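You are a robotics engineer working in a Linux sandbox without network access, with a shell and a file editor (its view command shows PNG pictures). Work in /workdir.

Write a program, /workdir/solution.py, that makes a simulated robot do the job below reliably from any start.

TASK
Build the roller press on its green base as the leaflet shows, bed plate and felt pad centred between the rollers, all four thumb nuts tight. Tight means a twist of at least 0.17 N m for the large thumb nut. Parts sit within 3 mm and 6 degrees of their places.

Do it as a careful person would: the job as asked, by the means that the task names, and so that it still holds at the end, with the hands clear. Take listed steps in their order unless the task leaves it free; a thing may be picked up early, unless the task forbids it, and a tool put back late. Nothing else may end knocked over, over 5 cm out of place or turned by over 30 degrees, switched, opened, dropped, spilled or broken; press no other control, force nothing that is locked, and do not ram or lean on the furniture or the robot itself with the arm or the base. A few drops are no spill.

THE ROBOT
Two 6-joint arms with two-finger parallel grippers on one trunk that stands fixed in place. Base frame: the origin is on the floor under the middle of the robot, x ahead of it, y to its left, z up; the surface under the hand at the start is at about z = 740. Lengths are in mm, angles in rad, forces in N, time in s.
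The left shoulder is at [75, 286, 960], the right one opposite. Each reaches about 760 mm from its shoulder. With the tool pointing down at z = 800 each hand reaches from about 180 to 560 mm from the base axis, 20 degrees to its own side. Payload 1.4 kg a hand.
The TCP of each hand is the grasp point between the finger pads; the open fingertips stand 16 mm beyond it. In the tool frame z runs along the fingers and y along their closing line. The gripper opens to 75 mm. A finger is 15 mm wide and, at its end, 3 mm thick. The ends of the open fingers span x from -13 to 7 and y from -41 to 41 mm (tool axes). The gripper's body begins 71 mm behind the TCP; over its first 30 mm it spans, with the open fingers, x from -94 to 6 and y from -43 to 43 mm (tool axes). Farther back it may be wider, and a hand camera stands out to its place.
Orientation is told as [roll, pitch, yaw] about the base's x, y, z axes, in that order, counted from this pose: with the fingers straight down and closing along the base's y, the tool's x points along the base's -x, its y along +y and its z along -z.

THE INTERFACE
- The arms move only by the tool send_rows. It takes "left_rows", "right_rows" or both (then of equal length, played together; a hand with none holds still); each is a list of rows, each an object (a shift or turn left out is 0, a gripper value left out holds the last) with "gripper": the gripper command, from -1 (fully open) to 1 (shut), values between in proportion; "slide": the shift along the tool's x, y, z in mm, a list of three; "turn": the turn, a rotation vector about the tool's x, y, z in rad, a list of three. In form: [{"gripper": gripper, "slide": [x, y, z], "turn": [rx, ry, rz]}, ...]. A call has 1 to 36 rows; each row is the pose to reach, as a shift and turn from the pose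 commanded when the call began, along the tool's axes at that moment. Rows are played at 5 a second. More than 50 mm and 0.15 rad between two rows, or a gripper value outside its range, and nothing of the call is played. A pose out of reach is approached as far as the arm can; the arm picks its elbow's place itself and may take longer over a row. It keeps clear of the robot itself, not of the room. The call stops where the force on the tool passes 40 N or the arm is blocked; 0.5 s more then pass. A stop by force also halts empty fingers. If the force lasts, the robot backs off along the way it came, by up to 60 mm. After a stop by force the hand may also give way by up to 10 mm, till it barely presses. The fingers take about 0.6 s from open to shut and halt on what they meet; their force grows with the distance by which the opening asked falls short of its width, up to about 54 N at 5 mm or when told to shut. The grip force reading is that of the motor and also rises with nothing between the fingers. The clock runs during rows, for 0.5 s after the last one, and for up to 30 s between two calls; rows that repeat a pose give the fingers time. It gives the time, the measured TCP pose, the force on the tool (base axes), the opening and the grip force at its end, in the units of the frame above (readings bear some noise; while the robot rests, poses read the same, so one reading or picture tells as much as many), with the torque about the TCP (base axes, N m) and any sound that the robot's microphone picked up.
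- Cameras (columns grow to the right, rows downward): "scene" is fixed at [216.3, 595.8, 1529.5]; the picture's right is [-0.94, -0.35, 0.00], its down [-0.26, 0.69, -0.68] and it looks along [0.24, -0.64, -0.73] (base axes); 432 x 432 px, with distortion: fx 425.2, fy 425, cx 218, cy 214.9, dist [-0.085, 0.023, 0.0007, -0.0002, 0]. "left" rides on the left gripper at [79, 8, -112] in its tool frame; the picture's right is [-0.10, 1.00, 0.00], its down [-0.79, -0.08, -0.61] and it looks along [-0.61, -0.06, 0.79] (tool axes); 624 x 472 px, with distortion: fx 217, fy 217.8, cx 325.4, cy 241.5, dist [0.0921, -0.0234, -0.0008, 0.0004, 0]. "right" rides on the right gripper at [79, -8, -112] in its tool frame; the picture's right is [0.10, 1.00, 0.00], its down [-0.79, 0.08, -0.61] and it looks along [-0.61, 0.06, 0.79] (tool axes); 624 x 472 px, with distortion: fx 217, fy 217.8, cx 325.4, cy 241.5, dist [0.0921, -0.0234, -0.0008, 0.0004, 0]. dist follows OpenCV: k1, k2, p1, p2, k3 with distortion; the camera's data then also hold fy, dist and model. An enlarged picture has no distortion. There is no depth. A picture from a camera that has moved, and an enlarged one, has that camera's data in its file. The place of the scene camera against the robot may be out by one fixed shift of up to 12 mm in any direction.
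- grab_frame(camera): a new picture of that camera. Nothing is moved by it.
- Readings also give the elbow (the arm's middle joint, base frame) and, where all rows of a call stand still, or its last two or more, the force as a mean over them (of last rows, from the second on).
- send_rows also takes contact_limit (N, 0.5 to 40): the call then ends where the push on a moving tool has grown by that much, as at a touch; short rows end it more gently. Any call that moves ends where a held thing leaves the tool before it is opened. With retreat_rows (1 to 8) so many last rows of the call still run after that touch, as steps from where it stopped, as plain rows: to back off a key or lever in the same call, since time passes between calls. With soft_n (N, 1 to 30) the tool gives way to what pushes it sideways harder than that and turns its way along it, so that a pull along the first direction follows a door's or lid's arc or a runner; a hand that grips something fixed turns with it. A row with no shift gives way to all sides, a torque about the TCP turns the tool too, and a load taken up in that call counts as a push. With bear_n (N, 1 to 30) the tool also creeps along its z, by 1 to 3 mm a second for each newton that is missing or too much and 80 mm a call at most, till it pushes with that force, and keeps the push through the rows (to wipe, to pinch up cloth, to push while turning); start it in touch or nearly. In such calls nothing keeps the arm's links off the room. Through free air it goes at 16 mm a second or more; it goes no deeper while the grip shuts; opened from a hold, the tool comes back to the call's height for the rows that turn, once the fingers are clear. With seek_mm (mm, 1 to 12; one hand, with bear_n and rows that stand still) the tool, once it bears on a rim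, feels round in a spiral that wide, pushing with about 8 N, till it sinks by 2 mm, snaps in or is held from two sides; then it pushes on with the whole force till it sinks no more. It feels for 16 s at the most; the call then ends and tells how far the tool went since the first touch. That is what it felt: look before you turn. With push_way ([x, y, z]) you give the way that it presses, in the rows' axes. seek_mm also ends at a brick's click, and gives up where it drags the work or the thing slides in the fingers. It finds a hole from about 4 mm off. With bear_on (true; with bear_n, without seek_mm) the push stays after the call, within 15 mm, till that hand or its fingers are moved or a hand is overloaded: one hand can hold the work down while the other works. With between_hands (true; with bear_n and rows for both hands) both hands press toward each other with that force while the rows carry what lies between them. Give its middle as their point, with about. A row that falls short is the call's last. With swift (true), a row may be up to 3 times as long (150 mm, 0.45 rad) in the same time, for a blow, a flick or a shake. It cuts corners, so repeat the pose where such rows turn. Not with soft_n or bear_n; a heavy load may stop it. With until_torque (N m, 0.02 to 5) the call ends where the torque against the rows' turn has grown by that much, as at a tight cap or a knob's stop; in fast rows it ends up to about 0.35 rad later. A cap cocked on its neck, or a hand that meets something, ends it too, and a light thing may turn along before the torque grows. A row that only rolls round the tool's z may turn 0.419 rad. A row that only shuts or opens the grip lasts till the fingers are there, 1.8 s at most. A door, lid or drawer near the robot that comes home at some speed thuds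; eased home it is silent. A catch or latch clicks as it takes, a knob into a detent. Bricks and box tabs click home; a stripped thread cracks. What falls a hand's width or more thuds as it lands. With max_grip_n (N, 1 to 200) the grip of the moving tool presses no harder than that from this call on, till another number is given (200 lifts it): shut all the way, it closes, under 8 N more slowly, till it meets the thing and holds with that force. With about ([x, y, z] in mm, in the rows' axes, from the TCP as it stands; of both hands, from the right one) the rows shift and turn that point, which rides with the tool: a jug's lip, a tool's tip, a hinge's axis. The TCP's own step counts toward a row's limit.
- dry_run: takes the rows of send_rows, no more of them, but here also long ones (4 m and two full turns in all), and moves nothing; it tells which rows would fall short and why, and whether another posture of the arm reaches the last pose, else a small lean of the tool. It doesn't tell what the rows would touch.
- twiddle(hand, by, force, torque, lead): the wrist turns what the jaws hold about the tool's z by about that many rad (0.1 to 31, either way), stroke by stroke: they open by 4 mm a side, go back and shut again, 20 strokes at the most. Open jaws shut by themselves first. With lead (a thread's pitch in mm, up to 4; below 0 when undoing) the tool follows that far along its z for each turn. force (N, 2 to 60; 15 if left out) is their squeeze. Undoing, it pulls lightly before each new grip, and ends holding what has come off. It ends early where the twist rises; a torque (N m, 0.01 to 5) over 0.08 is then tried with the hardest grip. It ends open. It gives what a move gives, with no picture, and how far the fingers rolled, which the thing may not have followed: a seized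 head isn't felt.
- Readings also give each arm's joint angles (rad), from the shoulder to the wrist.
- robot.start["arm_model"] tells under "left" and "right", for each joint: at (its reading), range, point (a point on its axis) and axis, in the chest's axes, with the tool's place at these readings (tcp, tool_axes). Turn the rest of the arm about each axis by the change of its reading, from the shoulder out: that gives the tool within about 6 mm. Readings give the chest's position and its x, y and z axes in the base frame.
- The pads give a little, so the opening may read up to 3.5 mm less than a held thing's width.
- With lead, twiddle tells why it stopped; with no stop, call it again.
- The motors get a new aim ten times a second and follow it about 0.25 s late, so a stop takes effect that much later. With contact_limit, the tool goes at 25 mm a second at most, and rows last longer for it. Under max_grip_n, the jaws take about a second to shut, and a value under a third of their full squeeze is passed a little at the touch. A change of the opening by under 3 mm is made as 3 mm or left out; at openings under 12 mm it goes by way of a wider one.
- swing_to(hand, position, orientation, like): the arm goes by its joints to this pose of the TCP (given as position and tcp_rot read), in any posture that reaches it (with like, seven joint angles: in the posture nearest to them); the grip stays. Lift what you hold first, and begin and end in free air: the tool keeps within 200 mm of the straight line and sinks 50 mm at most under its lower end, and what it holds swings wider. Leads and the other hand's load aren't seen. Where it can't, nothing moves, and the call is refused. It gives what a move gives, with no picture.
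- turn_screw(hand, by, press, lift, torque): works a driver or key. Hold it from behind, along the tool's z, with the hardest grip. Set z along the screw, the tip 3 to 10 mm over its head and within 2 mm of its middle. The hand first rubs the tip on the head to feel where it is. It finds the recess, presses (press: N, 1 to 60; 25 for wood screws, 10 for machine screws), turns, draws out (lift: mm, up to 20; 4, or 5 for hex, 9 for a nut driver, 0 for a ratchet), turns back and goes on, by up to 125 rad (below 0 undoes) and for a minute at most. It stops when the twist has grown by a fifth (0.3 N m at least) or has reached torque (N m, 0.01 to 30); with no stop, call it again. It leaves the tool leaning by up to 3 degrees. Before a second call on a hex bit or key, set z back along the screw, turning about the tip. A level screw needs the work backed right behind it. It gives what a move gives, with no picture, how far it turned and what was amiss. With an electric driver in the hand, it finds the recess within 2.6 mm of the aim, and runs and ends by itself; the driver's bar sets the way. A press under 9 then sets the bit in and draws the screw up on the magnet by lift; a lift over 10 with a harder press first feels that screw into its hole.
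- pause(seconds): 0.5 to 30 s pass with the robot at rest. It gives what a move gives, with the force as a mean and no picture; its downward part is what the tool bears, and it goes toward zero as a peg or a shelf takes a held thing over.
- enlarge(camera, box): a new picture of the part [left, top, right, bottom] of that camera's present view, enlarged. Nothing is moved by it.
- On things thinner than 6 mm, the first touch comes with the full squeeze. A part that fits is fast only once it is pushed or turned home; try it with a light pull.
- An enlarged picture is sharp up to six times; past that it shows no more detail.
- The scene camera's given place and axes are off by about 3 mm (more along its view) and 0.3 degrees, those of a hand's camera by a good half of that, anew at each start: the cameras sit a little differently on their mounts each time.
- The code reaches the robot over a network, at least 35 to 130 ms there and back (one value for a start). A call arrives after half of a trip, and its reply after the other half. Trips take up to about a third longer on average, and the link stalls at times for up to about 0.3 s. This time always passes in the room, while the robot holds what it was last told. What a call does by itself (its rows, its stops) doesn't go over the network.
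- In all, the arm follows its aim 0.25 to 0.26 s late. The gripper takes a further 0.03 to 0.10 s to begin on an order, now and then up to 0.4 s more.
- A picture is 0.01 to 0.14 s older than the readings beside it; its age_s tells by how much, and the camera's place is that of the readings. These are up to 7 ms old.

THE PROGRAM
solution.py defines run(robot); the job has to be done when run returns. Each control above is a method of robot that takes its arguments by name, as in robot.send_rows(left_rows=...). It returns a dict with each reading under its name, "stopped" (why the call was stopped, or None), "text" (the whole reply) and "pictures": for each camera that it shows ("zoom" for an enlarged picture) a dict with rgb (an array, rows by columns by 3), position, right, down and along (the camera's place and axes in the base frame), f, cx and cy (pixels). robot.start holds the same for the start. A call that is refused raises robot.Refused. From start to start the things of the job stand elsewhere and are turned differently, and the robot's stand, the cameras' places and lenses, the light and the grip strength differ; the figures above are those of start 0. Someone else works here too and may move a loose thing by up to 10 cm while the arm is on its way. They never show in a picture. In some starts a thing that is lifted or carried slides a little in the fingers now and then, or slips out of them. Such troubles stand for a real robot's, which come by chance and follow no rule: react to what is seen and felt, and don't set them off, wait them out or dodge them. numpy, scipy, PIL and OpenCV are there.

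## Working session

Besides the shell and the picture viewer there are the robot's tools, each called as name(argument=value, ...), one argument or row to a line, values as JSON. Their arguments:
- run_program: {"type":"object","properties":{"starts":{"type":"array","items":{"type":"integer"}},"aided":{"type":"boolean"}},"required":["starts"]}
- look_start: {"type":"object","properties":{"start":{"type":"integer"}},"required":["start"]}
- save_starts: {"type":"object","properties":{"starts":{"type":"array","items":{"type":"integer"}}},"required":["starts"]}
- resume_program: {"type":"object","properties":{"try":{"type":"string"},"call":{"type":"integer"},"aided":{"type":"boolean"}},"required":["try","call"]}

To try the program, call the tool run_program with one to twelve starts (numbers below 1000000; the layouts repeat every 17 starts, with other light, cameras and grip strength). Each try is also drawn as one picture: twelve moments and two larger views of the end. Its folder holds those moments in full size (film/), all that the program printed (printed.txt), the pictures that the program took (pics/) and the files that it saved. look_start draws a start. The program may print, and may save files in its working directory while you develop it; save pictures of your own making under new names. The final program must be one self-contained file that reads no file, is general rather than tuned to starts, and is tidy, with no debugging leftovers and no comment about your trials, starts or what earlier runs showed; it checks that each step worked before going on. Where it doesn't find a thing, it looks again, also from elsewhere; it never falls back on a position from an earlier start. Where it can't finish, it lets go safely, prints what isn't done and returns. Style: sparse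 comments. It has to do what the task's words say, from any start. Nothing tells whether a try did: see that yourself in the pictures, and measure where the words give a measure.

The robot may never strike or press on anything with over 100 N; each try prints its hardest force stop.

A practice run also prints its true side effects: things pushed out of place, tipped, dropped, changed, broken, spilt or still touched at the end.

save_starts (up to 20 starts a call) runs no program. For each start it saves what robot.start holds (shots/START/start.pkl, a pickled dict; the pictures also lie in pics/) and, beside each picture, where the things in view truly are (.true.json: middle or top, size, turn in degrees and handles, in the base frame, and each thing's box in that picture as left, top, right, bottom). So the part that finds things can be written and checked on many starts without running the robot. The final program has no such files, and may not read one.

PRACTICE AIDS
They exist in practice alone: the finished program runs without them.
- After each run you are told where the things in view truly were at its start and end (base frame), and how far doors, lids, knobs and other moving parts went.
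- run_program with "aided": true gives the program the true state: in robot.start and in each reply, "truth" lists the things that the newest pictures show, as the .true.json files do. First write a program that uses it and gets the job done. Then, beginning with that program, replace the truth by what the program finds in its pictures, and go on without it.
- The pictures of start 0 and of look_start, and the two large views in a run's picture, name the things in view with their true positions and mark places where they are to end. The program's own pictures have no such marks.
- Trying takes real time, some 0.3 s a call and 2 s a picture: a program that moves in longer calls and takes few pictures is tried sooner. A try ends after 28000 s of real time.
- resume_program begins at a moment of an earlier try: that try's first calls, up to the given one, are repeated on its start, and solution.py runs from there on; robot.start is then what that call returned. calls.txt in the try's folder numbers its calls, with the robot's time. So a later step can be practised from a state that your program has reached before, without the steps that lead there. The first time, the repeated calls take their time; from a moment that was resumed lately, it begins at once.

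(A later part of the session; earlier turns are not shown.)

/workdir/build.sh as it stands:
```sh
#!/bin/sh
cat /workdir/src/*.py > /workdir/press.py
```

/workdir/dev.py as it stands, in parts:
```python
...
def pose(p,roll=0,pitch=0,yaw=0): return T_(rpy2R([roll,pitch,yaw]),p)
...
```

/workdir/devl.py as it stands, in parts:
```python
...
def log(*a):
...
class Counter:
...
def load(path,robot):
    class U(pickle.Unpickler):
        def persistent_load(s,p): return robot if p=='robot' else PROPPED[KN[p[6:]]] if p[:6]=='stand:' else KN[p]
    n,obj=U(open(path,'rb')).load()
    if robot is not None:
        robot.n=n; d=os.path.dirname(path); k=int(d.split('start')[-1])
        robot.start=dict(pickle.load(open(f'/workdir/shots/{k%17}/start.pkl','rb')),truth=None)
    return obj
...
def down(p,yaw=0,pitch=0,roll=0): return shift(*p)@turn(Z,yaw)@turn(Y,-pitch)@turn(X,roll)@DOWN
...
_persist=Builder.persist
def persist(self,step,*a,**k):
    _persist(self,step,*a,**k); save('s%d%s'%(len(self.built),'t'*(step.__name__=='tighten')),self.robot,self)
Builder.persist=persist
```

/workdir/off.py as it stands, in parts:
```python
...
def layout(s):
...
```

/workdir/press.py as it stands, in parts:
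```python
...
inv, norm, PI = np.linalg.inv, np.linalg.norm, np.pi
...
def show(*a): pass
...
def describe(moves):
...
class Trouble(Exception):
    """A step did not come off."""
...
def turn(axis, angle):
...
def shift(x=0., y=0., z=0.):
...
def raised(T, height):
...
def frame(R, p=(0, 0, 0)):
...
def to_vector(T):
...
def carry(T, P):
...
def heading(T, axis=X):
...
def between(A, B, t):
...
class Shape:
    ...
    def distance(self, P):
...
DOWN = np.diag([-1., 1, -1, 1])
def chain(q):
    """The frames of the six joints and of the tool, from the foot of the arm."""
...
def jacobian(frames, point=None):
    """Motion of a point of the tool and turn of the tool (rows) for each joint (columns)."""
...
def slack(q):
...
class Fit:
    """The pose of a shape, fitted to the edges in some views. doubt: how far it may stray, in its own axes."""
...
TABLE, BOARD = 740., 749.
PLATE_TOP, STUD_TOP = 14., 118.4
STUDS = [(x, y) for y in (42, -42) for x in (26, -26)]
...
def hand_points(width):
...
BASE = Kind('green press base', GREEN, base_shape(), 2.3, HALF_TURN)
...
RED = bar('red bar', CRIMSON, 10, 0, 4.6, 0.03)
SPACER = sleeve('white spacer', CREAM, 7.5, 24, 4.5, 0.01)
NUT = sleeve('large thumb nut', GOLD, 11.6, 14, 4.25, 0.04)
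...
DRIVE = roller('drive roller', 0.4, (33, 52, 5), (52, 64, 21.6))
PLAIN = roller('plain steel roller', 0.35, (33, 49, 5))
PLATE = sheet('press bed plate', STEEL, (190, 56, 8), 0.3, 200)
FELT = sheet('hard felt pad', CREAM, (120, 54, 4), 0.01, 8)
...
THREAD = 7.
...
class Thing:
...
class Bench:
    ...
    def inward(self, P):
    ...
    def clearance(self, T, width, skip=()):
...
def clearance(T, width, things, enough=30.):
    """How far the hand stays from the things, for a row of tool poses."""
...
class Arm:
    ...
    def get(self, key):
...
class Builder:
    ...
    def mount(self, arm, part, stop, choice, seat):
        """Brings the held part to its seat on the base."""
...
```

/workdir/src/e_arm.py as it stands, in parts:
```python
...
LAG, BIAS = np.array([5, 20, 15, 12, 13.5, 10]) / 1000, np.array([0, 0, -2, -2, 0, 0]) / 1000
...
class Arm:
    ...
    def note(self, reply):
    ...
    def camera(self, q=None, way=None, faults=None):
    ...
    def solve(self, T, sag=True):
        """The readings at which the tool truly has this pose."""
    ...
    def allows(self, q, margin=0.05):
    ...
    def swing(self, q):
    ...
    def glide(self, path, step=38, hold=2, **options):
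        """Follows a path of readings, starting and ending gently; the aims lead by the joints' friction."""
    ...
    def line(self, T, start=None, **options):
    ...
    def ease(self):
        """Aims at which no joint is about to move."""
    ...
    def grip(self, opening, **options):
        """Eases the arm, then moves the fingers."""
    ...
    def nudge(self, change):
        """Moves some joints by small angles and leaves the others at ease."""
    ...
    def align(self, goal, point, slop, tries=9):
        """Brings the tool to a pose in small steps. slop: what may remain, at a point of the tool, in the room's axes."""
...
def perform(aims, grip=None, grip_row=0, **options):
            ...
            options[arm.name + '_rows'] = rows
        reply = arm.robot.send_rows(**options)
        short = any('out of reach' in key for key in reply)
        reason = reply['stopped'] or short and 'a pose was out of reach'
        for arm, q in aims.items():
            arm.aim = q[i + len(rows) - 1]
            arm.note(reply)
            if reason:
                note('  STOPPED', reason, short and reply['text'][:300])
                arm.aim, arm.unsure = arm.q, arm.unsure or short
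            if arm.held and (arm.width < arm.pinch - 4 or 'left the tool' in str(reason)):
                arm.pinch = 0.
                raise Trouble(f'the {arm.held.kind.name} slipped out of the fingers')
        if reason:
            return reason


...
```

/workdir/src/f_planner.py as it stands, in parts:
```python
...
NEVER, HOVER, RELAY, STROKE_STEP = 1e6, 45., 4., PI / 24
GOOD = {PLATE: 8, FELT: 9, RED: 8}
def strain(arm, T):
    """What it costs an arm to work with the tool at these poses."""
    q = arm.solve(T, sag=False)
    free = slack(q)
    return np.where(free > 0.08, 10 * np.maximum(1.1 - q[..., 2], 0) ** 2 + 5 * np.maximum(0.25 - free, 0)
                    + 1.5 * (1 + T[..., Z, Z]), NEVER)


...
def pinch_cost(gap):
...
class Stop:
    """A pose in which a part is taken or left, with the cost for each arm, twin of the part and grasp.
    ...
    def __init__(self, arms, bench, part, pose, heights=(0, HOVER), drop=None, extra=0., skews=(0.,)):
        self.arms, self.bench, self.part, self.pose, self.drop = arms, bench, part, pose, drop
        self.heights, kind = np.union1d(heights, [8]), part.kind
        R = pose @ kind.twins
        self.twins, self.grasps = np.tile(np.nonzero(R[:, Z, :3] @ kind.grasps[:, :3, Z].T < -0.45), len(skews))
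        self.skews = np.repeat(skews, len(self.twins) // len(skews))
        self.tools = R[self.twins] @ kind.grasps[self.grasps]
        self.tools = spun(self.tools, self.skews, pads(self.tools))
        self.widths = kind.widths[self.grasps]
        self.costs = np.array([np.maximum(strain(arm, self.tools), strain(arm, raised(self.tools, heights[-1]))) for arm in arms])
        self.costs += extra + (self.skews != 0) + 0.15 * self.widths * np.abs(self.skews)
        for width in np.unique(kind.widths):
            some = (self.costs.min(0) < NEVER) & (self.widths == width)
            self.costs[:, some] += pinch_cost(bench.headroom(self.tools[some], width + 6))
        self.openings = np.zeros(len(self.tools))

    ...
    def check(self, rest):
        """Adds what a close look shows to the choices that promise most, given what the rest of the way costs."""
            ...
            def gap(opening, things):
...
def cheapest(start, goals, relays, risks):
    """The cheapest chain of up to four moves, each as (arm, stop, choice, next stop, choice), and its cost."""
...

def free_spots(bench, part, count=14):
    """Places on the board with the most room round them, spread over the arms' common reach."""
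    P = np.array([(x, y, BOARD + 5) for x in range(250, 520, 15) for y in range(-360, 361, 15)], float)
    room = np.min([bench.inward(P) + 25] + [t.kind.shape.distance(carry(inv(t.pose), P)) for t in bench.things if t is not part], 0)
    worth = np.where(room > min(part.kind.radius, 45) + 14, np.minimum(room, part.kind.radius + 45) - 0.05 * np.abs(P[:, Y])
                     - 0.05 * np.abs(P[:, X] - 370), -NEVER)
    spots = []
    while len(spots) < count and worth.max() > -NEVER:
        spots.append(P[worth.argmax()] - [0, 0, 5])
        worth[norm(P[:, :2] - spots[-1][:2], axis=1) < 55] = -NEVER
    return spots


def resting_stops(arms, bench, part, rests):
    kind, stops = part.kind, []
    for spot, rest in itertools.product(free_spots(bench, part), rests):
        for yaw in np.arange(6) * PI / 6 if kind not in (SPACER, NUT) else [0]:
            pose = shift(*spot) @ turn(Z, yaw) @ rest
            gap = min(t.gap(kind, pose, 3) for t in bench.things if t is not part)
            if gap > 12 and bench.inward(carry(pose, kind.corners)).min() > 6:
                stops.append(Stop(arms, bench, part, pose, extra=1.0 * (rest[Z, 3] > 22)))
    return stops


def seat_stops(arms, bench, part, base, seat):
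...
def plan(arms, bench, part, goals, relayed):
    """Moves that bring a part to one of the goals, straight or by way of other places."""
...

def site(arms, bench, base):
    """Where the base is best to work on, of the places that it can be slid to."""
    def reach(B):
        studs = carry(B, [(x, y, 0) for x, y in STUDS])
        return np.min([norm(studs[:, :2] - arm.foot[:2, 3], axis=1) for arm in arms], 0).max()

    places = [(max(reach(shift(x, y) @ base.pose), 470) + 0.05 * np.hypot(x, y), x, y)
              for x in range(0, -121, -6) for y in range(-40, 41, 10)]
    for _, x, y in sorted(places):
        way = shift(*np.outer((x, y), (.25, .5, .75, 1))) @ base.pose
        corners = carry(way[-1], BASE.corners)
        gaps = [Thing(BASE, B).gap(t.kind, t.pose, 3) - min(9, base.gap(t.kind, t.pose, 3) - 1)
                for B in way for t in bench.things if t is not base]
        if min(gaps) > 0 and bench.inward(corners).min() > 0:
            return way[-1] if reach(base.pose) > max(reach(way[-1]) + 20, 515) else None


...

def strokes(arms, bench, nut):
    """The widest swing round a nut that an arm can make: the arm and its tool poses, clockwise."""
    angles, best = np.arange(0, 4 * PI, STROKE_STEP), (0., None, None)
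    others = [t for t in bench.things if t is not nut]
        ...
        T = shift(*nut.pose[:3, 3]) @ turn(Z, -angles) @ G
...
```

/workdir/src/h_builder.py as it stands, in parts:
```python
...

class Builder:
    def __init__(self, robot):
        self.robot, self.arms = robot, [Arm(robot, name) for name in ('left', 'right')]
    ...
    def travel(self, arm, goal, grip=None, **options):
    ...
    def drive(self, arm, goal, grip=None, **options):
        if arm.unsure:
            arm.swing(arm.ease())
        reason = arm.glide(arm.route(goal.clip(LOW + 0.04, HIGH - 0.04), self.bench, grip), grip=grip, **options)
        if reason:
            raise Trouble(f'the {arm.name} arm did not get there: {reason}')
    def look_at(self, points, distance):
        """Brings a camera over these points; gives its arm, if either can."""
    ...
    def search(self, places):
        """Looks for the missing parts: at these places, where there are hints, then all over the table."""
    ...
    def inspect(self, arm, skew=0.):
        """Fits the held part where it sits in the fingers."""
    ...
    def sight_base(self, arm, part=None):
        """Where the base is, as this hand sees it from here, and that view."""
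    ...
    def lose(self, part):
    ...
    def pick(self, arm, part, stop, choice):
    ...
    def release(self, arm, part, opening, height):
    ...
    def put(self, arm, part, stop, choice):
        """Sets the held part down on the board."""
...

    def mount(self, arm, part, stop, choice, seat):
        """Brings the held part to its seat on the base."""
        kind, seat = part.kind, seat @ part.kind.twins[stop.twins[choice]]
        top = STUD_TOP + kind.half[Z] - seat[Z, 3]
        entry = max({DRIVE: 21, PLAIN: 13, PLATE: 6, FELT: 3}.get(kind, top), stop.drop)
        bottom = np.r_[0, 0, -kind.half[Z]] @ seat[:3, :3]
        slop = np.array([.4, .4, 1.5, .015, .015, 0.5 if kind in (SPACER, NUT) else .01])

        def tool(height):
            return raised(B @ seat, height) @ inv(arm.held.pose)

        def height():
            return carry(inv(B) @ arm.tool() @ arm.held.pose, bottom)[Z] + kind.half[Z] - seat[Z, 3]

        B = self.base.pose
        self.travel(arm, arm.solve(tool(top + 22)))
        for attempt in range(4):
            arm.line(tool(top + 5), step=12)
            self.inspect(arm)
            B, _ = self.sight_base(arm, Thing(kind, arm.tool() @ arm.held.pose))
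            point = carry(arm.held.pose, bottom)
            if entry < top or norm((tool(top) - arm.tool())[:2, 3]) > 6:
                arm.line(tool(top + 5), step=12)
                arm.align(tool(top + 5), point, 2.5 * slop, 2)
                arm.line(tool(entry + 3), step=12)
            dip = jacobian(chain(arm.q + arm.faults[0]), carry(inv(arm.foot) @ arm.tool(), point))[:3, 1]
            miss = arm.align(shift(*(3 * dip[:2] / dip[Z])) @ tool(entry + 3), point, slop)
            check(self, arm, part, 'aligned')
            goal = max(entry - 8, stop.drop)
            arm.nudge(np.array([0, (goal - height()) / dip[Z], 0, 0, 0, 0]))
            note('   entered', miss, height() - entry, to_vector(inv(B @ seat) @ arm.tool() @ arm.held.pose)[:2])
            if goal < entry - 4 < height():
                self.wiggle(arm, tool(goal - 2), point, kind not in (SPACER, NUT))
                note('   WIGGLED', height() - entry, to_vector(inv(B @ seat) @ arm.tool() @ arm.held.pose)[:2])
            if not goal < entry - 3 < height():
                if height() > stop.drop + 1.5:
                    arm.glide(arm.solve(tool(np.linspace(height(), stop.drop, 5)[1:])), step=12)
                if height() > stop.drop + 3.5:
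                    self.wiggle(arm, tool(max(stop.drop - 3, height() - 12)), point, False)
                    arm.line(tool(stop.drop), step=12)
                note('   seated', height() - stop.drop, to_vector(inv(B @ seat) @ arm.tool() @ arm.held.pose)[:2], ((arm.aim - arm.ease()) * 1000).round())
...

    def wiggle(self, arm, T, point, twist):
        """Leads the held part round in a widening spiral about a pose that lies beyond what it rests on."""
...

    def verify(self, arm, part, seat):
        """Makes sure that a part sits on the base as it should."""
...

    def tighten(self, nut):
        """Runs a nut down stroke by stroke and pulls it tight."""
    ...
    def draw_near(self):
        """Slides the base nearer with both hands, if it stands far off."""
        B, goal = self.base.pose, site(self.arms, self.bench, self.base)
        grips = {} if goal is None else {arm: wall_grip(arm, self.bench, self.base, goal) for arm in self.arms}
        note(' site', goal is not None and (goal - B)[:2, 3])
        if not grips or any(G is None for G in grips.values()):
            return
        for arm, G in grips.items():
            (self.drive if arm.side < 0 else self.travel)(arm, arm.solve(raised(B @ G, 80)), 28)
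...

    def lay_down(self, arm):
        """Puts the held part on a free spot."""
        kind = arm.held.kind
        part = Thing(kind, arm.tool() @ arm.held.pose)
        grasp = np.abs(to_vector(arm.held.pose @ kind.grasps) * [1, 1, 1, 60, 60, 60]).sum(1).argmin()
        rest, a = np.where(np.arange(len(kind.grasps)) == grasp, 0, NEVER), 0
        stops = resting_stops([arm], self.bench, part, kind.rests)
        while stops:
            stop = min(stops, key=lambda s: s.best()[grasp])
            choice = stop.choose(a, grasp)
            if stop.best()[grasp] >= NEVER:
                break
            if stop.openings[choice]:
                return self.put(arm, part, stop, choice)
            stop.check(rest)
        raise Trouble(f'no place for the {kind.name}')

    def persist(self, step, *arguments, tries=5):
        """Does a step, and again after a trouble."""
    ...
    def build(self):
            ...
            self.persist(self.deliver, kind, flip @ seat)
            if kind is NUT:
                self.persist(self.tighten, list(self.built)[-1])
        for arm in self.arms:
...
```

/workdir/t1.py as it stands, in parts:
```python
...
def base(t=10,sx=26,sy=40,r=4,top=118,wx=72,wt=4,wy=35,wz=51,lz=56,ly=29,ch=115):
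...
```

```bash
cd /workdir; python - <<'E'
s=open('src/f_planner.py').read()
def rep(a,b):
    global s
    assert s.count(a)==1,a
    s=s.replace(a,b)
rep('''    """What it costs an arm to work with the tool at these poses."""
    q = arm.solve(T, sag=False)
    free = slack(q)
    return np.where(free > 0.08, 10 * np.maximum(1.1 - q[..., 2], 0) ** 2 + 5 * np.maximum(0.25 - free, 0)
                    + 1.5 * (1 + T[..., Z, Z]), NEVER)
''','''    """What it costs to work at these tool poses: for a stretched arm, joints near their ends, lean and a low camera."""
    q = arm.solve(T, sag=False)
    free, eye = slack(q), T[..., Z, :3] @ arm.mount[:3, 3]
    return np.where(free > 0.08, 12 * np.maximum(1.2 - q[..., 2], 0) ** 2 + 5 * np.maximum(0.25 - free, 0)
                    + 1.5 * (1 + T[..., Z, Z]) + 3 * np.maximum(1 - eye / 90, 0) ** 2, NEVER)
''')
rep('''        self.costs += extra + (self.skews != 0) + 0.15 * self.widths * np.abs(self.skews)
''','''        self.costs += extra + (self.skews != 0) + 0.15 * self.widths * np.abs(self.skews)
        self.costs += NEVER * (self.widths > 60) * (drop is not None)
''')
rep('''def free_spots(bench, part, count=14):''','''def free_spots(bench, part, things, count=14):''')
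rep('''room = np.min([bench.inward(P) + 25] + [t.kind.shape.distance(carry(inv(t.pose), P)) for t in bench.things if t is not part], 0)''',
'''room = np.min([bench.inward(P) + 25] + [t.kind.shape.distance(carry(inv(t.pose), P)) for t in things], 0)''')
rep('''def resting_stops(arms, bench, part, rests):
    kind, stops = part.kind, []
    for spot, rest in itertools.product(free_spots(bench, part), rests):''','''def resting_stops(arms, bench, part, rests, reserved=()):
    kind, stops, things = part.kind, [], [t for t in bench.things if t is not part] + list(reserved)
    for spot, rest in itertools.product(free_spots(bench, part, things), rests):''')
rep("gap = min(t.gap(kind, pose, 3) for t in bench.things if t is not part)","gap = min(t.gap(kind, pose, 3) for t in things)")
a=s.index("def site("); b=s.index("def strokes(")
s=s[:a]+'''def sweeping(base, goal):
    """The base at some places on its way to a goal."""
    return [Thing(BASE, B) for B in between(base.pose, goal, np.array([.25, .5, .75, 1]))]


def in_the_way(bench, base, goal):
    ghosts = sweeping(base, goal)
    return [t for t in bench.things if t is not base
            and min(g.gap(t.kind, t.pose, 4) for g in ghosts) < min(14, base.gap(t.kind, t.pose, 4) - 1)]


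def site(arms, bench, base):
    """Where the base is best to work on, of the places that both hands can bring it to; None if it may stay."""
    def reach(B):
        studs = carry(B, [(x, y, 0) for x, y in STUDS])
        far = np.array([norm(studs[:, :2] - arm.foot[:2, 3], axis=1) for arm in arms])
        return max(far.min(0).max(), 475) + 0.4 * max(far.max(), 550) + 0.05 * norm((B - base.pose)[:2, 3])

    best, least = None, reach(base.pose) - 10
    for goal in sorted((shift(x, y) @ base.pose for x in range(0, -151, -10) for y in range(-60, 61, 15)), key=reach):
        if reach(goal) < least and bench.inward(carry(goal, BASE.corners)).min() > 0:
            cost = reach(goal) + sum({NUT: 12, RED: 20}.get(t.kind, NEVER) for t in in_the_way(bench, base, goal))
            if cost < least and all(wall_grip(arm, bench, base, goal) is not None for arm in arms):
                best, least = goal, cost
    return best


def wall_grip(arm, bench, base, goal):
    """How an arm takes the base's wall on its side, in the base's frame."""
    side, near = arm.side * np.sign(base.pose[Y, X]), -np.sign(base.pose[X, Y])
    G = np.array([shift(72 * side, y * near, 45) @ turn(Z, yaw) @ turn(Y, pitch) @ DOWN @ shift(0, 0, -12)
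                  for y in (0, 8, 16) for yaw in (PI / 2, -PI / 2) for pitch in np.radians(np.arange(-54, 55, 6))])
    cost = sum(strain(arm, raised(B @ G, h)) for B in (base.pose, goal) for h in (0, 80)) + 0.1 * np.abs(G[:, Y, 3])
    cost += pinch_cost(np.min([bench.clearance(raised(base.pose @ G, h), 28) for h in (0, 20, 50)], 0))
    cost += NEVER * ~arm.allows(arm.solve(goal @ G))
    return G[cost.argmin()] if cost.min() < 30 else None


'''+s[b:]
open('src/f_planner.py','w').write(s)
E
./build.sh; cat > s7.py <<'E'
from off import *
for s in range(17):
    arms,bench=layout(s); base=[t for t in bench.things if t.kind is BASE][0]; t0=time.time()
    g=site(arms,bench,base); B=base.pose
    if g is None: print(s,B[:2,3],None); continue
    G=[wall_grip(a,bench,base,g) for a in arms]
    print(s,B[:2,3],g[:2,3],['%.0f° y%.0f e%.2f'%(np.degrees(np.arccos(-x[2,2])),abs(carry(x,[0,0,12.])[1]),a.solve(B@x)[2]) for a,x in zip(arms,G)],[t.kind.name[-3:] for t in in_the_way(bench,base,g)],'%.1fs'%(time.time()-t0))
E
python s7.py
```

```text
0 [555. -10.] [425.  50.] ['36° y16 e1.48', '36° y16 e1.55'] ['nut', 'nut', 'nut'] 1.5s
1 [505.  40.] [445.  10.] ['18° y0 e1.35', '18° y0 e1.03'] [] 1.9s
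2 [555.  40.] [495.  -5.] ['18° y0 e0.95', '36° y16 e1.36'] [] 2.1s
3 [516. 145.] [446. 130.] ['18° y0 e1.50', '42° y16 e1.20'] [] 1.3s
4 [466.  87.] [406.  72.] ['18° y0 e1.76', '18° y0 e0.93'] [] 0.9s
5 [455.  90.] [425.  90.] ['18° y0 e1.75', '18° y0 e1.11'] [] 1.9s
6 [455. 140.] [395.  80.] ['18° y0 e1.83', '36° y16 e1.37'] [] 0.5s
7 [505. 190.] [445. 175.] ['18° y0 e1.60', '48° y16 e1.08'] [] 1.8s
8 [455.  40.] [405.  55.] ['18° y0 e1.64', '18° y0 e1.36'] [] 0.3s
9 [455. 140.] [395. 110.] ['18° y0 e1.83', '36° y16 e1.37'] [] 1.2s
10 [505.  90.] [445. 120.] ['18° y0 e1.47', '36° y16 e1.40'] [] 1.9s
11 [455.  90.] [395.  90.] ['18° y0 e1.75', '18° y0 e1.11'] [] 1.5s
12 [555.  90.] [435.  90.] ['18° y0 e1.11', '36° y16 e1.12'] ['nut', 'nut', 'nut', 'nut'] 1.5s
13 [492. 133.] [442. 118.] ['18° y0 e1.73', '36° y16 e1.27'] ['nut'] 1.5s
14 [555. 140.] [415.  80.] ['18° y0 e1.22', '42° y16 e0.98'] ['bar', 'nut', 'nut', 'nut'] 1.6s
15 [508. 107.] [448. 122.] ['18° y0 e1.54', '36° y16 e1.33'] [] 1.7s
16 [555.  40.] [425.  55.] ['18° y0 e0.95', '36° y16 e1.36'] ['nut', 'nut', 'nut', 'nut'] 1.4s
```

```bash
cd /workdir; cat > tmp/x.py <<'E'
import sys; sys.path.insert(0,'/workdir')
from off import *
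for s,d in ((2,(-130,15)),(7,(-60,-60)),(1,(-60,45)),(3,(-70,-45))):
    arms,bench=layout(s); base=[t for t in bench.things if t.kind is BASE][0]; g=shift(*d)@base.pose
    print(s,[(t.kind.name,t.pose[:2,3]) for t in in_the_way(bench,base,g)],[wall_grip(a,bench,base,g) is not None for a in arms])
E
python tmp/x.py
```

```text
2 [('black saddle', array([365., 115.])), ('large thumb nut', array([405., 127.])), ('large thumb nut', array([405.,  69.])), ('large thumb nut', array([405.,  11.])), ('large thumb nut', array([405., -47.]))] [True, True]
7 [('red bar', array([397.,  10.]))] [True, True]
1 [('black saddle', array([397., 220.]))] [True, True]
3 [('red bar', array([397., -40.]))] [True, True]
```

```bash
cd /workdir; sed -i 's/{NUT: 12, RED: 20}.get(t.kind, NEVER)/{NUT: 12, RED: 20, BLACK: 20, BRASS: 20, SPACER: 20}.get(t.kind, NEVER)/' src/f_planner.py; python - <<'E'
s=open('src/h_builder.py').read()
def rep(a,b):
    global s
    assert s.count(a)==1,a
    s=s.replace(a,b)
rep('''class Builder:
''','''# How far above its seat a part meets its guides, if these are not the studs, and how finely it is set down.
ENTRY = {DRIVE: 21, PLAIN: 13, PLATE: 6, FELT: 0}
SLOP = {DRIVE: (.7, 2), PLAIN: (.7, 2), PLATE: (1, .5), FELT: (.5, .5)}


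class Builder:
''')
rep('''        if arm.unsure:
            arm.swing(arm.ease())
''','''        if arm.unsure:
            arm.swing(arm.ease())
        arm.bias = BIAS
''')
a=s.index("    def mount("); b=s.index("    def wiggle(")
s=s[:a]+'''    def mount(self, arm, part, stop, choice, seat):
        """Brings the held part to its seat on the base."""
        kind, seat = part.kind, seat @ part.kind.twins[stop.twins[choice]]
        top = STUD_TOP + kind.half[Z] - seat[Z, 3]
        entry, bottom = max(ENTRY.get(kind, top), stop.drop), np.r_[0, 0, -kind.half[Z]] @ seat[:3, :3]
        slop = np.array([.4, .4, 1.5, .015, .015, 0.5 if kind in (SPACER, NUT) else .01])

        def tool(height):
            return raised(B @ seat, height) @ inv(arm.held.pose)

        def height():
            return carry(inv(B) @ arm.tool() @ arm.held.pose, bottom)[Z] + kind.half[Z] - seat[Z, 3]

        def off():
            return to_vector(inv(B @ seat) @ arm.tool() @ arm.held.pose)[:2]

        def enter():
            dip = jacobian(chain(arm.q + arm.faults[0]), carry(inv(arm.foot) @ arm.tool(), point))[:3, 1]
            miss = arm.align(shift(*(3 * dip[:2] / dip[Z])) @ tool(entry + 3), point, slop)
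            check(self, arm, part, 'aligned')
            goal = max(entry - 8, stop.drop)
            arm.nudge(np.array([0, (goal - height()) / dip[Z], 0, 0, 0, 0]))
            note('   entered', miss, height() - entry, off())
            while True:
                if height() > goal + 4:
                    self.wiggle(arm, tool(goal - 2), point, kind not in (SPACER, NUT))
                    note('   WIGGLED', goal, height(), off())
                if height() > goal + 5 or goal == stop.drop:
                    return height() < goal + 5
                goal = max(goal - 30, stop.drop)
                arm.line(tool(goal), step=14)

        B = self.base.pose
        self.travel(arm, arm.solve(tool(top + 22)))
        for attempt in range(4):
            arm.line(tool(top + 5), step=12)
            self.inspect(arm)
            B, _ = self.sight_base(arm, Thing(kind, arm.tool() @ arm.held.pose))
            point = carry(arm.held.pose, bottom)
            if entry < top or norm(off()) > 6:
                arm.line(tool(top + 5), step=12)
                arm.align(tool(top + 5), point, 2.5 * slop, 2)
                arm.line(tool(entry + 3 * (entry > stop.drop)), step=12)
            if entry == stop.drop or enter():
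                break
        else:
            raise Trouble(f'the {kind.name} does not go to its seat')
        if kind in SLOP:
            arm.align(tool(max(stop.drop, 2)), point, np.r_[SLOP[kind], 1.5, .02, .02, .02])
        note('   seated', height() - stop.drop, off(), ((arm.aim - arm.ease()) * 1000).round())
        self.release(arm, part, stop.openings[choice], top + 15 - stop.drop)
        part.pose = raised(self.base.pose @ seat, THREAD * (kind is NUT))
        check(self, arm, part, 'released')

'''+s[b:]
a=s.index("    def verify("); b=s.index("    def tighten(")
s=s[:a]+'''    def measure(self, arm, part, view, B):
        """The pose on the base of a part that sits near its seat, or None if the view doesn't tell."""
        kind, T = part.kind, B @ inv(self.base.pose) @ part.pose
        others = [(t.kind.shape, B @ inv(self.base.pose) @ t.pose, 0.3) for t in (self.base, *self.built) if t is not part]
        doubt = [8, 8, .05, .001, .001, .1] if kind in (PLATE, FELT) else [1.5, 1.5, 1.5, .03, .03, .03]
        fit = max((Fit([view], kind.shape, U, doubt, others, guess=T) for U in [T] + search(view, kind.shape, [T], 8, others, 2)),
                  key=lambda f: f.score)
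        show(view, kind, fit, others, 'verify')
        note('   measure', fit.score, fit.count, *np.split(to_vector(inv(T) @ fit.pose), 2))
        return inv(B) @ fit.pose if fit.score > 0.45 and fit.count > 15 else None

    def verify(self, arm, part, seat):
        """Makes sure that a part sits on the base."""
        kind, meant, place = part.kind, inv(self.base.pose) @ part.pose, None
        for attempt in range(3):
            if attempt:
                arm = self.look_at(carry(part.pose, kind.corners), 240) or arm
            B, view = self.sight_base(arm)
            place = self.measure(arm, part, view, B)
            if place is not None and norm((place - meant)[:3, 3]) < (15 if kind in (PLATE, FELT) else 3):
                self.built[part] = seat
                return
        if place is None:
            self.bench.things.remove(part)
            self.lose(part)
        else:
            part.pose = self.base.pose @ place
        raise Trouble(f'the {kind.name} is not in its place')

    def centre(self):
        """Measures the plate and the felt from above and shifts them till both lie in the middle."""
        sheets = [t for t in self.built if t.kind in (PLATE, FELT)]
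        for attempt in range(6):
            arm = self.look_at(carry(self.base.pose, np.array([(x, y, 63) for x in (-95, -60, 60, 95) for y in (-20, 0, 20)])), 260)
            if arm is None:
                raise Trouble('no sight of the plate')
            B, view = self.sight_base(arm)
            for part in sheets[::-1]:
                place = self.measure(arm, part, view, B)
                if place is None:
                    raise Trouble(f'the {part.kind.name} is not to be made out')
                part.pose = self.base.pose @ place
                note('  sheet', place[:3, 3], np.sin(heading(place)))
                check(self, arm, part, 'centre')
            astray = [t for t in sheets if norm((t.pose - self.base.pose)[:2, 3]) > 1.7 + 0.15 * attempt
                      or abs(np.sin(heading(t.pose) - heading(self.base.pose))) > 0.07]
            if not astray:
                return
            self.adjust(astray[0])
        raise Trouble('the plate and the felt are not centred')

    def adjust(self, part):
        """Shifts a sheet that lies on the press to the middle, by what was measured."""
        kind, top = part.kind, STUD_TOP + 15 - self.built[part][Z, 3]
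        start = Stop(self.arms, self.bench, part, part.pose, np.linspace(0, top, 5))
        cost, moves = cheapest(start, [start], [], kind.risks)
        note(' adjust', cost, describe(moves))
        if not moves:
            raise Trouble(f'no way to shift the {kind.name}')
        arm, _, choice = moves[0][:3]
        opening, width = start.openings[choice], start.widths[choice]
        place, G = (inv(self.base.pose) @ T for T in (part.pose, start.tools[choice]))
        seat = shift(0, 0, place[Z, 3]) @ turn(Z, PI * (place[X, X] < 0))
        if kind is FELT:
            G = raised(G, place[Z, 3] - kind.half[Z] - carry(G, hand_points(width))[:, Z].min())
        self.travel(arm, arm.solve(raised(self.base.pose @ G, top)), opening)
        B, tip = self.sight_base(arm)[0], np.array([0, 0, 12.])
        arm.glide(arm.solve(raised(B @ G, np.linspace(top, 0, 6))), step=16)
        for _ in range(4):
            arm.align(B @ G, tip, [1, 1.5, .6, .03, .03, .02], 5)
            arm.grip(0, max_grip_n=kind.squeeze)
            note('   gripped', arm.width, *np.split(to_vector(inv(B @ G) @ arm.tool()), 2))
            if -3 < arm.width - width < 0.8:
                held = inv(G) @ place
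                held[[X, Z], 3] = (inv(arm.tool()) @ B @ place)[[X, Z], 3]
                arm.load = kind.mass
                T = raised(B @ seat @ inv(held), 1.5)
                arm.line(T)
                arm.align(T, held[:3, 3], np.r_[SLOP[kind], 1, .02, .02, .02])
                note('   moved', *np.split(to_vector(inv(B @ seat) @ arm.tool() @ held), 2))
                break
            G = raised(G, 1.7 * np.sign(arm.width - width))
            arm.grip(opening)
        arm.load, part.pose = 0., self.base.pose @ seat
        arm.grip(opening)
        arm.glide(arm.solve(raised(arm.tool(), np.linspace(0, top, 6)[1:])), step=16)

    def convey(self, parts, goals):
        """Takes one of these parts the cheapest way to one of its goals. Gives the last move, which is still to be ended."""
        kind = parts[0].kind
        for relayed in (False, True):
            cost, moves, part = min((plan(self.arms, self.bench, t, goals(t), relayed) + (t,) for t in parts), key=lambda p: p[0])
            if cost < GOOD.get(kind, 6):
                break
        note(' plan', cost, part.pose[:3, 3], describe(moves))
        if not moves:
            raise Trouble(f'no way to handle the {kind.name}')
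        for arm, start, taking, stop, leaving in moves:
            self.pick(arm, part, start, taking)
            if stop is moves[-1][3]:
                return arm, part, stop, leaving
            self.put(arm, part, stop, leaving)

    def deliver(self, kind, seat):
        """Takes a loose part of this kind to a seat."""
        loose = [t for t in self.bench.things if t.kind is kind and t not in self.built]
        arm, part, stop, choice = self.convey(loose, lambda t: seat_stops(self.arms, self.bench, t, self.base.pose, seat))
        self.mount(arm, part, stop, choice, seat)
        self.verify(arm, part, seat)

'''+s[b:]
rep('''        B, goal = self.base.pose, site(self.arms, self.bench, self.base)
        grips = {} if goal is None else {arm: wall_grip(arm, self.bench, self.base, goal) for arm in self.arms}
        note(' site', goal is not None and (goal - B)[:2, 3])
        if not grips or any(G is None for G in grips.values()):
            return
''','''        goal = site(self.arms, self.bench, self.base)
        note(' site', goal is not None and (goal - self.base.pose)[:2, 3])
        if goal is None:
            return
        reserved = sweeping(self.base, goal)
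        for part in in_the_way(self.bench, self.base, goal):
            self.put(*self.convey([part], lambda t: resting_stops(self.arms, self.bench, t, t.kind.rests[:1], reserved)))
        B, grips = self.base.pose, {arm: wall_grip(arm, self.bench, self.base, goal) for arm in self.arms}
        if any(G is None for G in grips.values()):
            return
''')
a=s.index("    def lay_down("); b=s.index("    def persist(")
s=s[:a]+'''    def lay_down(self, arm):
        """Puts the held part on a free spot, tilted as it is."""
        kind, now = arm.held.kind, arm.tool() @ arm.held.pose
        low = min(carry(now, kind.corners)[:, Z].min(), carry(arm.tool(), hand_points(75))[:, Z].min() - 3)
        spots = free_spots(self.bench, arm.held, self.bench.things) or [np.array([380, 250 * arm.side, BOARD])]
        P = np.array([shift(*(spot + [0, 0, now[Z, 3] - low + 2])) @ turn(Z, yaw) @ frame(now[:3, :3])
                      for spot in spots for yaw in np.arange(12) * PI / 6])
        T = P @ inv(arm.held.pose)
        gaps = np.minimum(clearance(T, 75, self.bench.things), np.min([t.gap(kind, P, 3) for t in self.bench.things], 0))
        T = T[(strain(arm, T) + strain(arm, raised(T, HOVER)) + np.maximum(20 - gaps, 0)).argmin()]
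        self.travel(arm, arm.solve(raised(T, HOVER)))
        arm.line(T, step=12)
        part = Thing(kind, now)
        self.release(arm, part, min(arm.width + 12, 75), HOVER)
        self.bench.things.remove(part)
        self.lose(part)

'''+s[b:]
rep('''            if kind is NUT:
''','''            if kind in (PLATE, FELT, PLAIN):
                self.persist(self.centre)
            if kind is NUT:
''')
open('src/h_builder.py','w').write(s)
s=open('src/e_arm.py').read()
rep("short and reply['text'][:300])","short and [k for k in reply if 'reach' in k],short and reply['text'][-400:])")
open('src/e_arm.py','w').write(s)
s=open('devl.py').read()
rep("'t'*(step.__name__=='tighten')","{'tighten':'t','centre':'c'}.get(step.__name__,'')")
rep("""    if robot is not None:
        robot.n=n;""","""    for a in getattr(obj,'arms',()):
        for k,v in dict(lag=LAG,bias=BIAS,before=a.q).items():
            if not hasattr(a,k): setattr(a,k,v)
    if robot is not None:
        robot.n=n;""")
open('devl.py','w').write(s)
E
./build.sh; python s7.py | sed -n '2,4p;8p'; cat > res.py <<'E'
import sys; sys.path.insert(0,'/workdir')
from devl import *
@guarded
def run(robot):
    robot=Counter(robot); b=load('/workdir/runs/CK',robot)
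    b.build(); log('DONE',b.arms[0].reply['clock'])
E
cat > rs <<'E'
#!/bin/sh
# rs run ck : prepares solution.py to resume from a checkpoint
sed "s#CK#$1/$2.ck#" /workdir/res.py > /workdir/solution.py; grep "CHECKPOINT $2 " /workdir/runs/$1/log.txt
E
chmod +x rs; ./rs 035_start8 s2
```

```text
1 [505.  40.] [445.  10.] ['18° y0 e1.35', '18° y0 e1.03'] [] 1.9s
2 [555.  40.] [405.  55.] ['18° y0 e0.95', '36° y16 e1.36'] ['dle', 'nut', 'nut', 'nut', 'nut'] 1.4s
3 [516. 145.] [446. 130.] ['18° y0 e1.50', '42° y16 e1.20'] [] 1.4s
7 [505. 190.] [445. 175.] ['18° y0 e1.60', '48° y16 e1.08'] [] 1.6s
CHECKPOINT s2 call 207
```

resume_program(
  try="035_start8",
  call=207,
  aided=true,
)

```text
start 8: the program ran to its end; ended at 1222 s after 461 calls; force stops 0; side effects: none; picture: runs/039_start8/film.png
truly, at the start (base frame, mm): green press base middle [455.0, 40.0, 808.0], turned -90.0 degrees; black saddle middle [230.0, 185.0, 761.0], turned 47.0 degrees; brass saddle middle [269.0, 322.0, 759.0], turned 58.0 degrees; red bar middle [295.0, -140.0, 754.0], turned -90.0 degrees; black saddle middle [434.0, 428.0, 765.0], turned 69.0 degrees; brass saddle middle [347.0, 330.0, 759.0], turned -90.0 degrees; red bar middle [585.0, -124.0, 745.0], turned 90.0 degrees; drive roller middle [470.0, 226.0, 773.0], turned -90.0 degrees; press bed plate middle [520.0, -225.0, 761.0], turned -90.0 degrees; hard felt pad middle [428.0, -200.0, 759.0], turned -90.0 degrees; plain steel roller middle [470.0, 319.0, 773.0], turned -90.0 degrees; white spacer middle [431.0, -328.0, 761.0], turned -172.0 degrees; white spacer middle [397.0, -341.0, 761.0], turned -10.0 degrees; white spacer middle [376.0, -258.0, 761.0], turned -87.0 degrees; white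 spacer middle [345.0, -239.0, 761.0], turned -45.0 degrees; large thumb nut middle [305.0, 127.0, 756.0], turned -90.0 degrees
truly, at the end (base frame, mm): green press base middle [399.0, 23.0, 808.0], turned -90.0 degrees; black saddle middle [356.0, 23.0, 779.0], turned -89.0 degrees; brass saddle middle [357.0, 23.0, 829.0], turned -90.0 degrees; red bar middle [441.0, 23.0, 844.0], turned -88.0 degrees; black saddle middle [441.0, 24.0, 779.0], turned -89.0 degrees; brass saddle middle [441.0, 24.0, 829.0], turned -90.0 degrees; red bar middle [585.0, -124.0, 745.0], turned 90.0 degrees; drive roller middle [398.0, 24.0, 789.0], turned -90.0 degrees; press bed plate middle [399.0, 23.0, 808.0], turned -90.0 degrees; hard felt pad middle [398.0, 24.0, 814.0], turned -91.0 degrees; plain steel roller middle [401.0, 24.0, 831.0], turned -90.0 degrees; white spacer middle [357.0, -4.0, 807.0], turned 130.0 degrees; white spacer middle [357.0, 49.0, 807.0], turned -102.0 degrees; white spacer middle [442.0, -3.0, 807.0], turned -104.0 degrees; white spacer middle [441.0, 49.0, 807.0], turned -26.0 degrees; large thumb nut middle [305.0, 127.0, 756.0], turned -90.0 degrees
```

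```bash
cd /workdir; cat > lq <<'E'
#!/bin/sh
/workdir/lg "$1" ${2:-3} | grep -Ev "look|FOUND|calib|blob" | cut -c1-${3:-120}
E
chmod +x lq; ./lq 039 3 | grep -Ev "^ (base|held|refit|gripped)" | head -120
```

```text
== /workdir/runs/039_start8
STEP deliver drive roller 378.4
 plan 2.18 [483.8 209.2 772.8] l w30/54 21°/1.74>28°/1.84 d0
   refit 0.82 0.76 [3.4 -1.1 -1.2] [0 -0.001 -0.004]
   gripped 29.4 50.4 [-1.2 -0.3 -0.4] [-0.003 -0.005 0.001]
   held 0.76 [0.2 0.1 0.3] [0 0.007 -0.003] 29.4
   held 0.78 [-0.1 0.268 0.108] [-0 0 0.003] 29.4
   base 0.82 [-1.4 0.2 -0.2] [-0.002 0.002 -0]
   entered 0.58 -8.85 [-1.9 -2.7]
   seated 0.27 [-0.2 0.8] [-1 22 12 -14 12 2]
   base 0.8 [-0.9 1.6 -0.5] [0.002 -0.001 -0.001]
   measure 0.86 145.01 [-1.3 1 0.2] [-0 0.006 0.002]
STEP deliver press bed plate 418.4
 plan 6.84 [522.3 -244.3 758.7] r w56/75 41°/1.21>40°/1.89 d0
   refit 0.94 0.84 [-2.1 2.6 1.3] [-0.015 0.01 -0.003]
   gripped 55.2 50.1 [-0.9 -0 -0.9] [0.007 -0.005 -0.004]
   held 0.82 [0.7 0.4 1.1] [0.01 0.006 0.002] 55.2
   held 0.85 [-0.4 -0 0.1] [-0.005 -0.001 -0.003] 55.2
   base 0.72 [-0.2 0.3 0.3] [-0.001 0.002 -0.001]
   entered 1.38 -5.59 [-0.5 1.2]
   seated 0.48 [0.3 0.4] [-0 -26 -0 1 18 12]
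   base 0.79 [-0.19 -0.015 -0.104] [0.001 -0.001 -0]
   measure 0.94 157.21 [-1.8 -0.5 -0] [-0 0 0.008]
STEP centre 472.4
   base 0.75 [0.211 -0.203 0.292] [-0.003 -0.002 -0.001]
   measure 0.74 191.41 [-1.4 -0.5 -0] [-0 0 0.01]
  sheet [-1.4 -0.5 59] 0.01
STEP deliver hard felt pad 476.3
 plan 8.32 [431 -215.8 757.6] r w54/75 20°/1.80>20°/1.11 d10
   refit 0.94 0.89 [-1 0.7 0.7] [-0.005 0.003 -0]
   gripped 53.3 10.0 [0.1 0.5 -0.6] [0.004 -0.002 0.004]
   held 0.93 [0.6 -0.5 -0] [-0 0.006 0.009] 53.3
   held 0.9 [0.1 0 0.3] [-0.002 0.006 -0] 53.3
   base 0.73 [-0.8 -0 -0] [-0 0.002 -0.001]
   seated -0.55 [0.5 0.2] [1 3 1 5 -9 8]
   base 0.77 [0.1 0.2 -0.6] [-0.001 -0.004 0]
   measure 0.79 111.43 [-1.2 -0.4 -0] [-0 0 -0.028]
STEP centre 512.2
   base 0.77 [0.2 0.1 0.6] [-0.003 -0.001 -0]
   measure 0.58 137.12 [-0.5 -0.4 0] [-0 0 0.016]
  sheet [-0.5 -0.4 65] 0.02
   measure 0.62 159.79 [-0.013 0.036 -0.002] [0 0 -0.004]
  sheet [-1.4 -0.4 59] 0.01
STEP deliver white spacer 516.8
 plan 2.77 [377.1 -272.2 761.2] r w15/39 20°/2.32>20°/1.35 d0
   refit 0.95 0.88 [-1.2 -0 0.1] [-0 -0.002 0.047]
   gripped 13.3 49.6 [1.3 0.7 0.6] [0.006 -0.005 -0.004]
   held 0.78 [0 -0.1 -0.9] [-0.002 0.021 -0] 13.3
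   held 0.86 [-0.3 0.2 -0.2] [0.001 0.009 0] 13.3
   base 0.79 [-1.2 0.1 0.4] [-0.003 0.001 -0.002]
   entered 1.5 -8.8 [1 0.7]
   seated 2.43 [0.8 1.2] [1 24 15 -11 9 -1]
   base 0.8 [-0.6 0.4 -0] [-0.003 0.001 -0]
   measure 0.93 31.61 [0.4 -0 0.7] [0.001 -0.002 -0]
STEP deliver white spacer 556.5
 plan 3.66 [346.9 -252.2 761.2] r w15/39 30°/2.58>30°/1.32 d0
   refit 0.88 0.83 [-1.1 -0.6 0.3] [-0.003 -0.002 -0.024]
   gripped 13.3 50.1 [2.2 -1.3 -0.9] [0.001 0.006 0.001]
   held 0.86 [-0.8 0.1 -1] [0.001 0.015 0] 13.3
   held 0.7 [0.18 -0.033 -0.084] [-0 0 -0] 13.3
   base 0.79 [-0.8 0.6 -0.1] [-0.001 0 -0.001]
   entered 1.79 -9.98 [-0.3 0.3]
   seated 2.61 [0.7 0.5] [1 24 14 -13 15 11]
   base 0.8 [-1.3 0 -0.5] [0 -0 -0.002]
   measure 0.66 23.11 [0.3 -0.5 0.3] [-0.002 0.002 -0]
STEP deliver white spacer 598.2
 plan 2.54 [429.7 -344 761.2] r w15/39 20°/1.97>20°/1.73 d0
   refit 0.84 0.78 [-0.6 -0.2 -0] [0.003 -0.001 0.002]
   gripped 13.9 49.9 [1 1.5 0.3] [-0.001 0.015 0.003]
   held 0.84 [-0.3 0.1 1] [0 0.007 0] 13.9
   held 0.7 [0.224 0.104 0.025] [-0 0.033 0] 13.9
   base 0.74 [-0.4 0.7 1.1] [-0.002 0.002 0]
   entered 2.84 -6.84 [-1.2 0.1]
   WIGGLED 34.4 31.19 [-1.4 -0.6]
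   seated 1.42 [-0.7 0.2] [-0 22 9 -8 -12 -0]
   base 0.73 [-1.2 0.1 0.3] [-0.003 0.002 -0.002]
   measure 0.89 54.36 [0.8 -0 -0.1] [-0 0.004 -0]
STEP deliver white spacer 651.3
 plan 2.73 [395.2 -356.3 761.2] r w15/39 20°/1.98>20°/1.47 d0
   refit 0.82 0.73 [-0.3 0.3 0] [-0.003 -0.001 0]
   gripped 13.6 50.0 [-1.4 0.8 0.1] [0 0.006 -0.005]
   held 0.9 [0.9 0.1 -0] [-0.001 0.011 -0] 13.6
   held 0.73 [0.28 0.036 -0.285] [-0 0.002 -0] 13.6
   base 0.61 [-0.9 -0.2 0.3] [-0.005 -0.001 -0]
   entered 1.66 -5.4 [1.5 -0.2]
   seated 0.96 [1.1 0.9] [-2 22 10 -3 2 -7]
   base 0.59 [-1.7 -0.8 -0.2] [-0.004 -0.001 -0.003]
   measure 0.91 51.47 [-0 0.2 0.7] [0.006 0.006 0]
STEP deliver brass saddle 688.2
 plan 1.3 [367.1 317.1 759.8] l w14/38 20°/2.15>20°/1.18 d0
   refit 0.94 0.9 [0.7 -0.1 -0.1] [-0.001 -0.003 -0]
   gripped 13.6 49.8 [-0.4 -0.8 2.1] [0.004 -0.001 -0.001]
   held 0.9 [0.7 0.3 -0.1] [0.002 0.004 -0.001] 13.6
   held 0.89 [-0.4 0.1 -1.7] [-0.002 -0.001 0.001] 13.6
   base 0.75 [-0.9 1.9 -0.9] [0.001 0.001 0]
   entered 1.76 -7.34 [-1.5 0.2]
   WIGGLED 10.4 3.74 [1 2.3]
   seated 0.18 [0.7 2] [-1 -20 13 -6 17 9]
   base 0.71 [-0.4 3.1 -0.7] [0.003 -0.001 0]
   measure 0.83 152.36 [0.6 -0.5 0.4] [0.005 -0.003 0]
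STEP deliver brass saddle 748.0
 plan 0.7 [288.5 311.8 759.2] l w14/38 10°/2.55>10°/1.51 d0
   refit 0.88 0.83 [1.5 0.6 0.7] [-0.008 -0.007 -0.002]
   gripped 13.6 50.2 [-0.3 0.6 0.9] [-0.003 -0.003 -0]
   held 0.83 [0.1 0.3 -0.2] [-0.006 0.009 0.002] 13.6
   held 0.92 [-0.3 0.1 0.3] [0.006 0.002 -0.001] 13.6
   base 0.77 [-1.2 -0.1 -0.7] [-0.001 0.001 0.002]
   entered 1.75 -6.64 [-1.1 0.1]
   WIGGLED 10.4 8.44 [0.6 0.7]
   seated 3.85 [0 1.3] [-3 18 21 -25 12 5]
   base 0.77 [-0.9 0.4 -0.8] [0.001 -0.001 -0]
   measure 0.79 147.22 [0.7 0.5 0.4] [-0.006 -0.003 0.008]
STEP deliver plain steel roller 803.0
 plan 0.97 [488.6 302.5 773.2] l w30/54 20°/1.79>20°/1.49 d0
   refit 0.86 0.79 [1.6 -0.4 0.1] [0 0.004 0.007]
   gripped 29.4 49.6 [-0.9 1 -0.2] [-0.007 -0.002 0.004]
   held 0.79 [-0.3 0.3 0.4] [-0 0.001 -0.005] 29.4
   held 0.79 [0.044 -0.005 0.017] [0 0.001 0] 29.4
   base 0.89 [-0.3 -0.9 -0.6] [-0.006 -0.001 0.001]
   entered 1.54 -6.51 [0.3 1.8]
```

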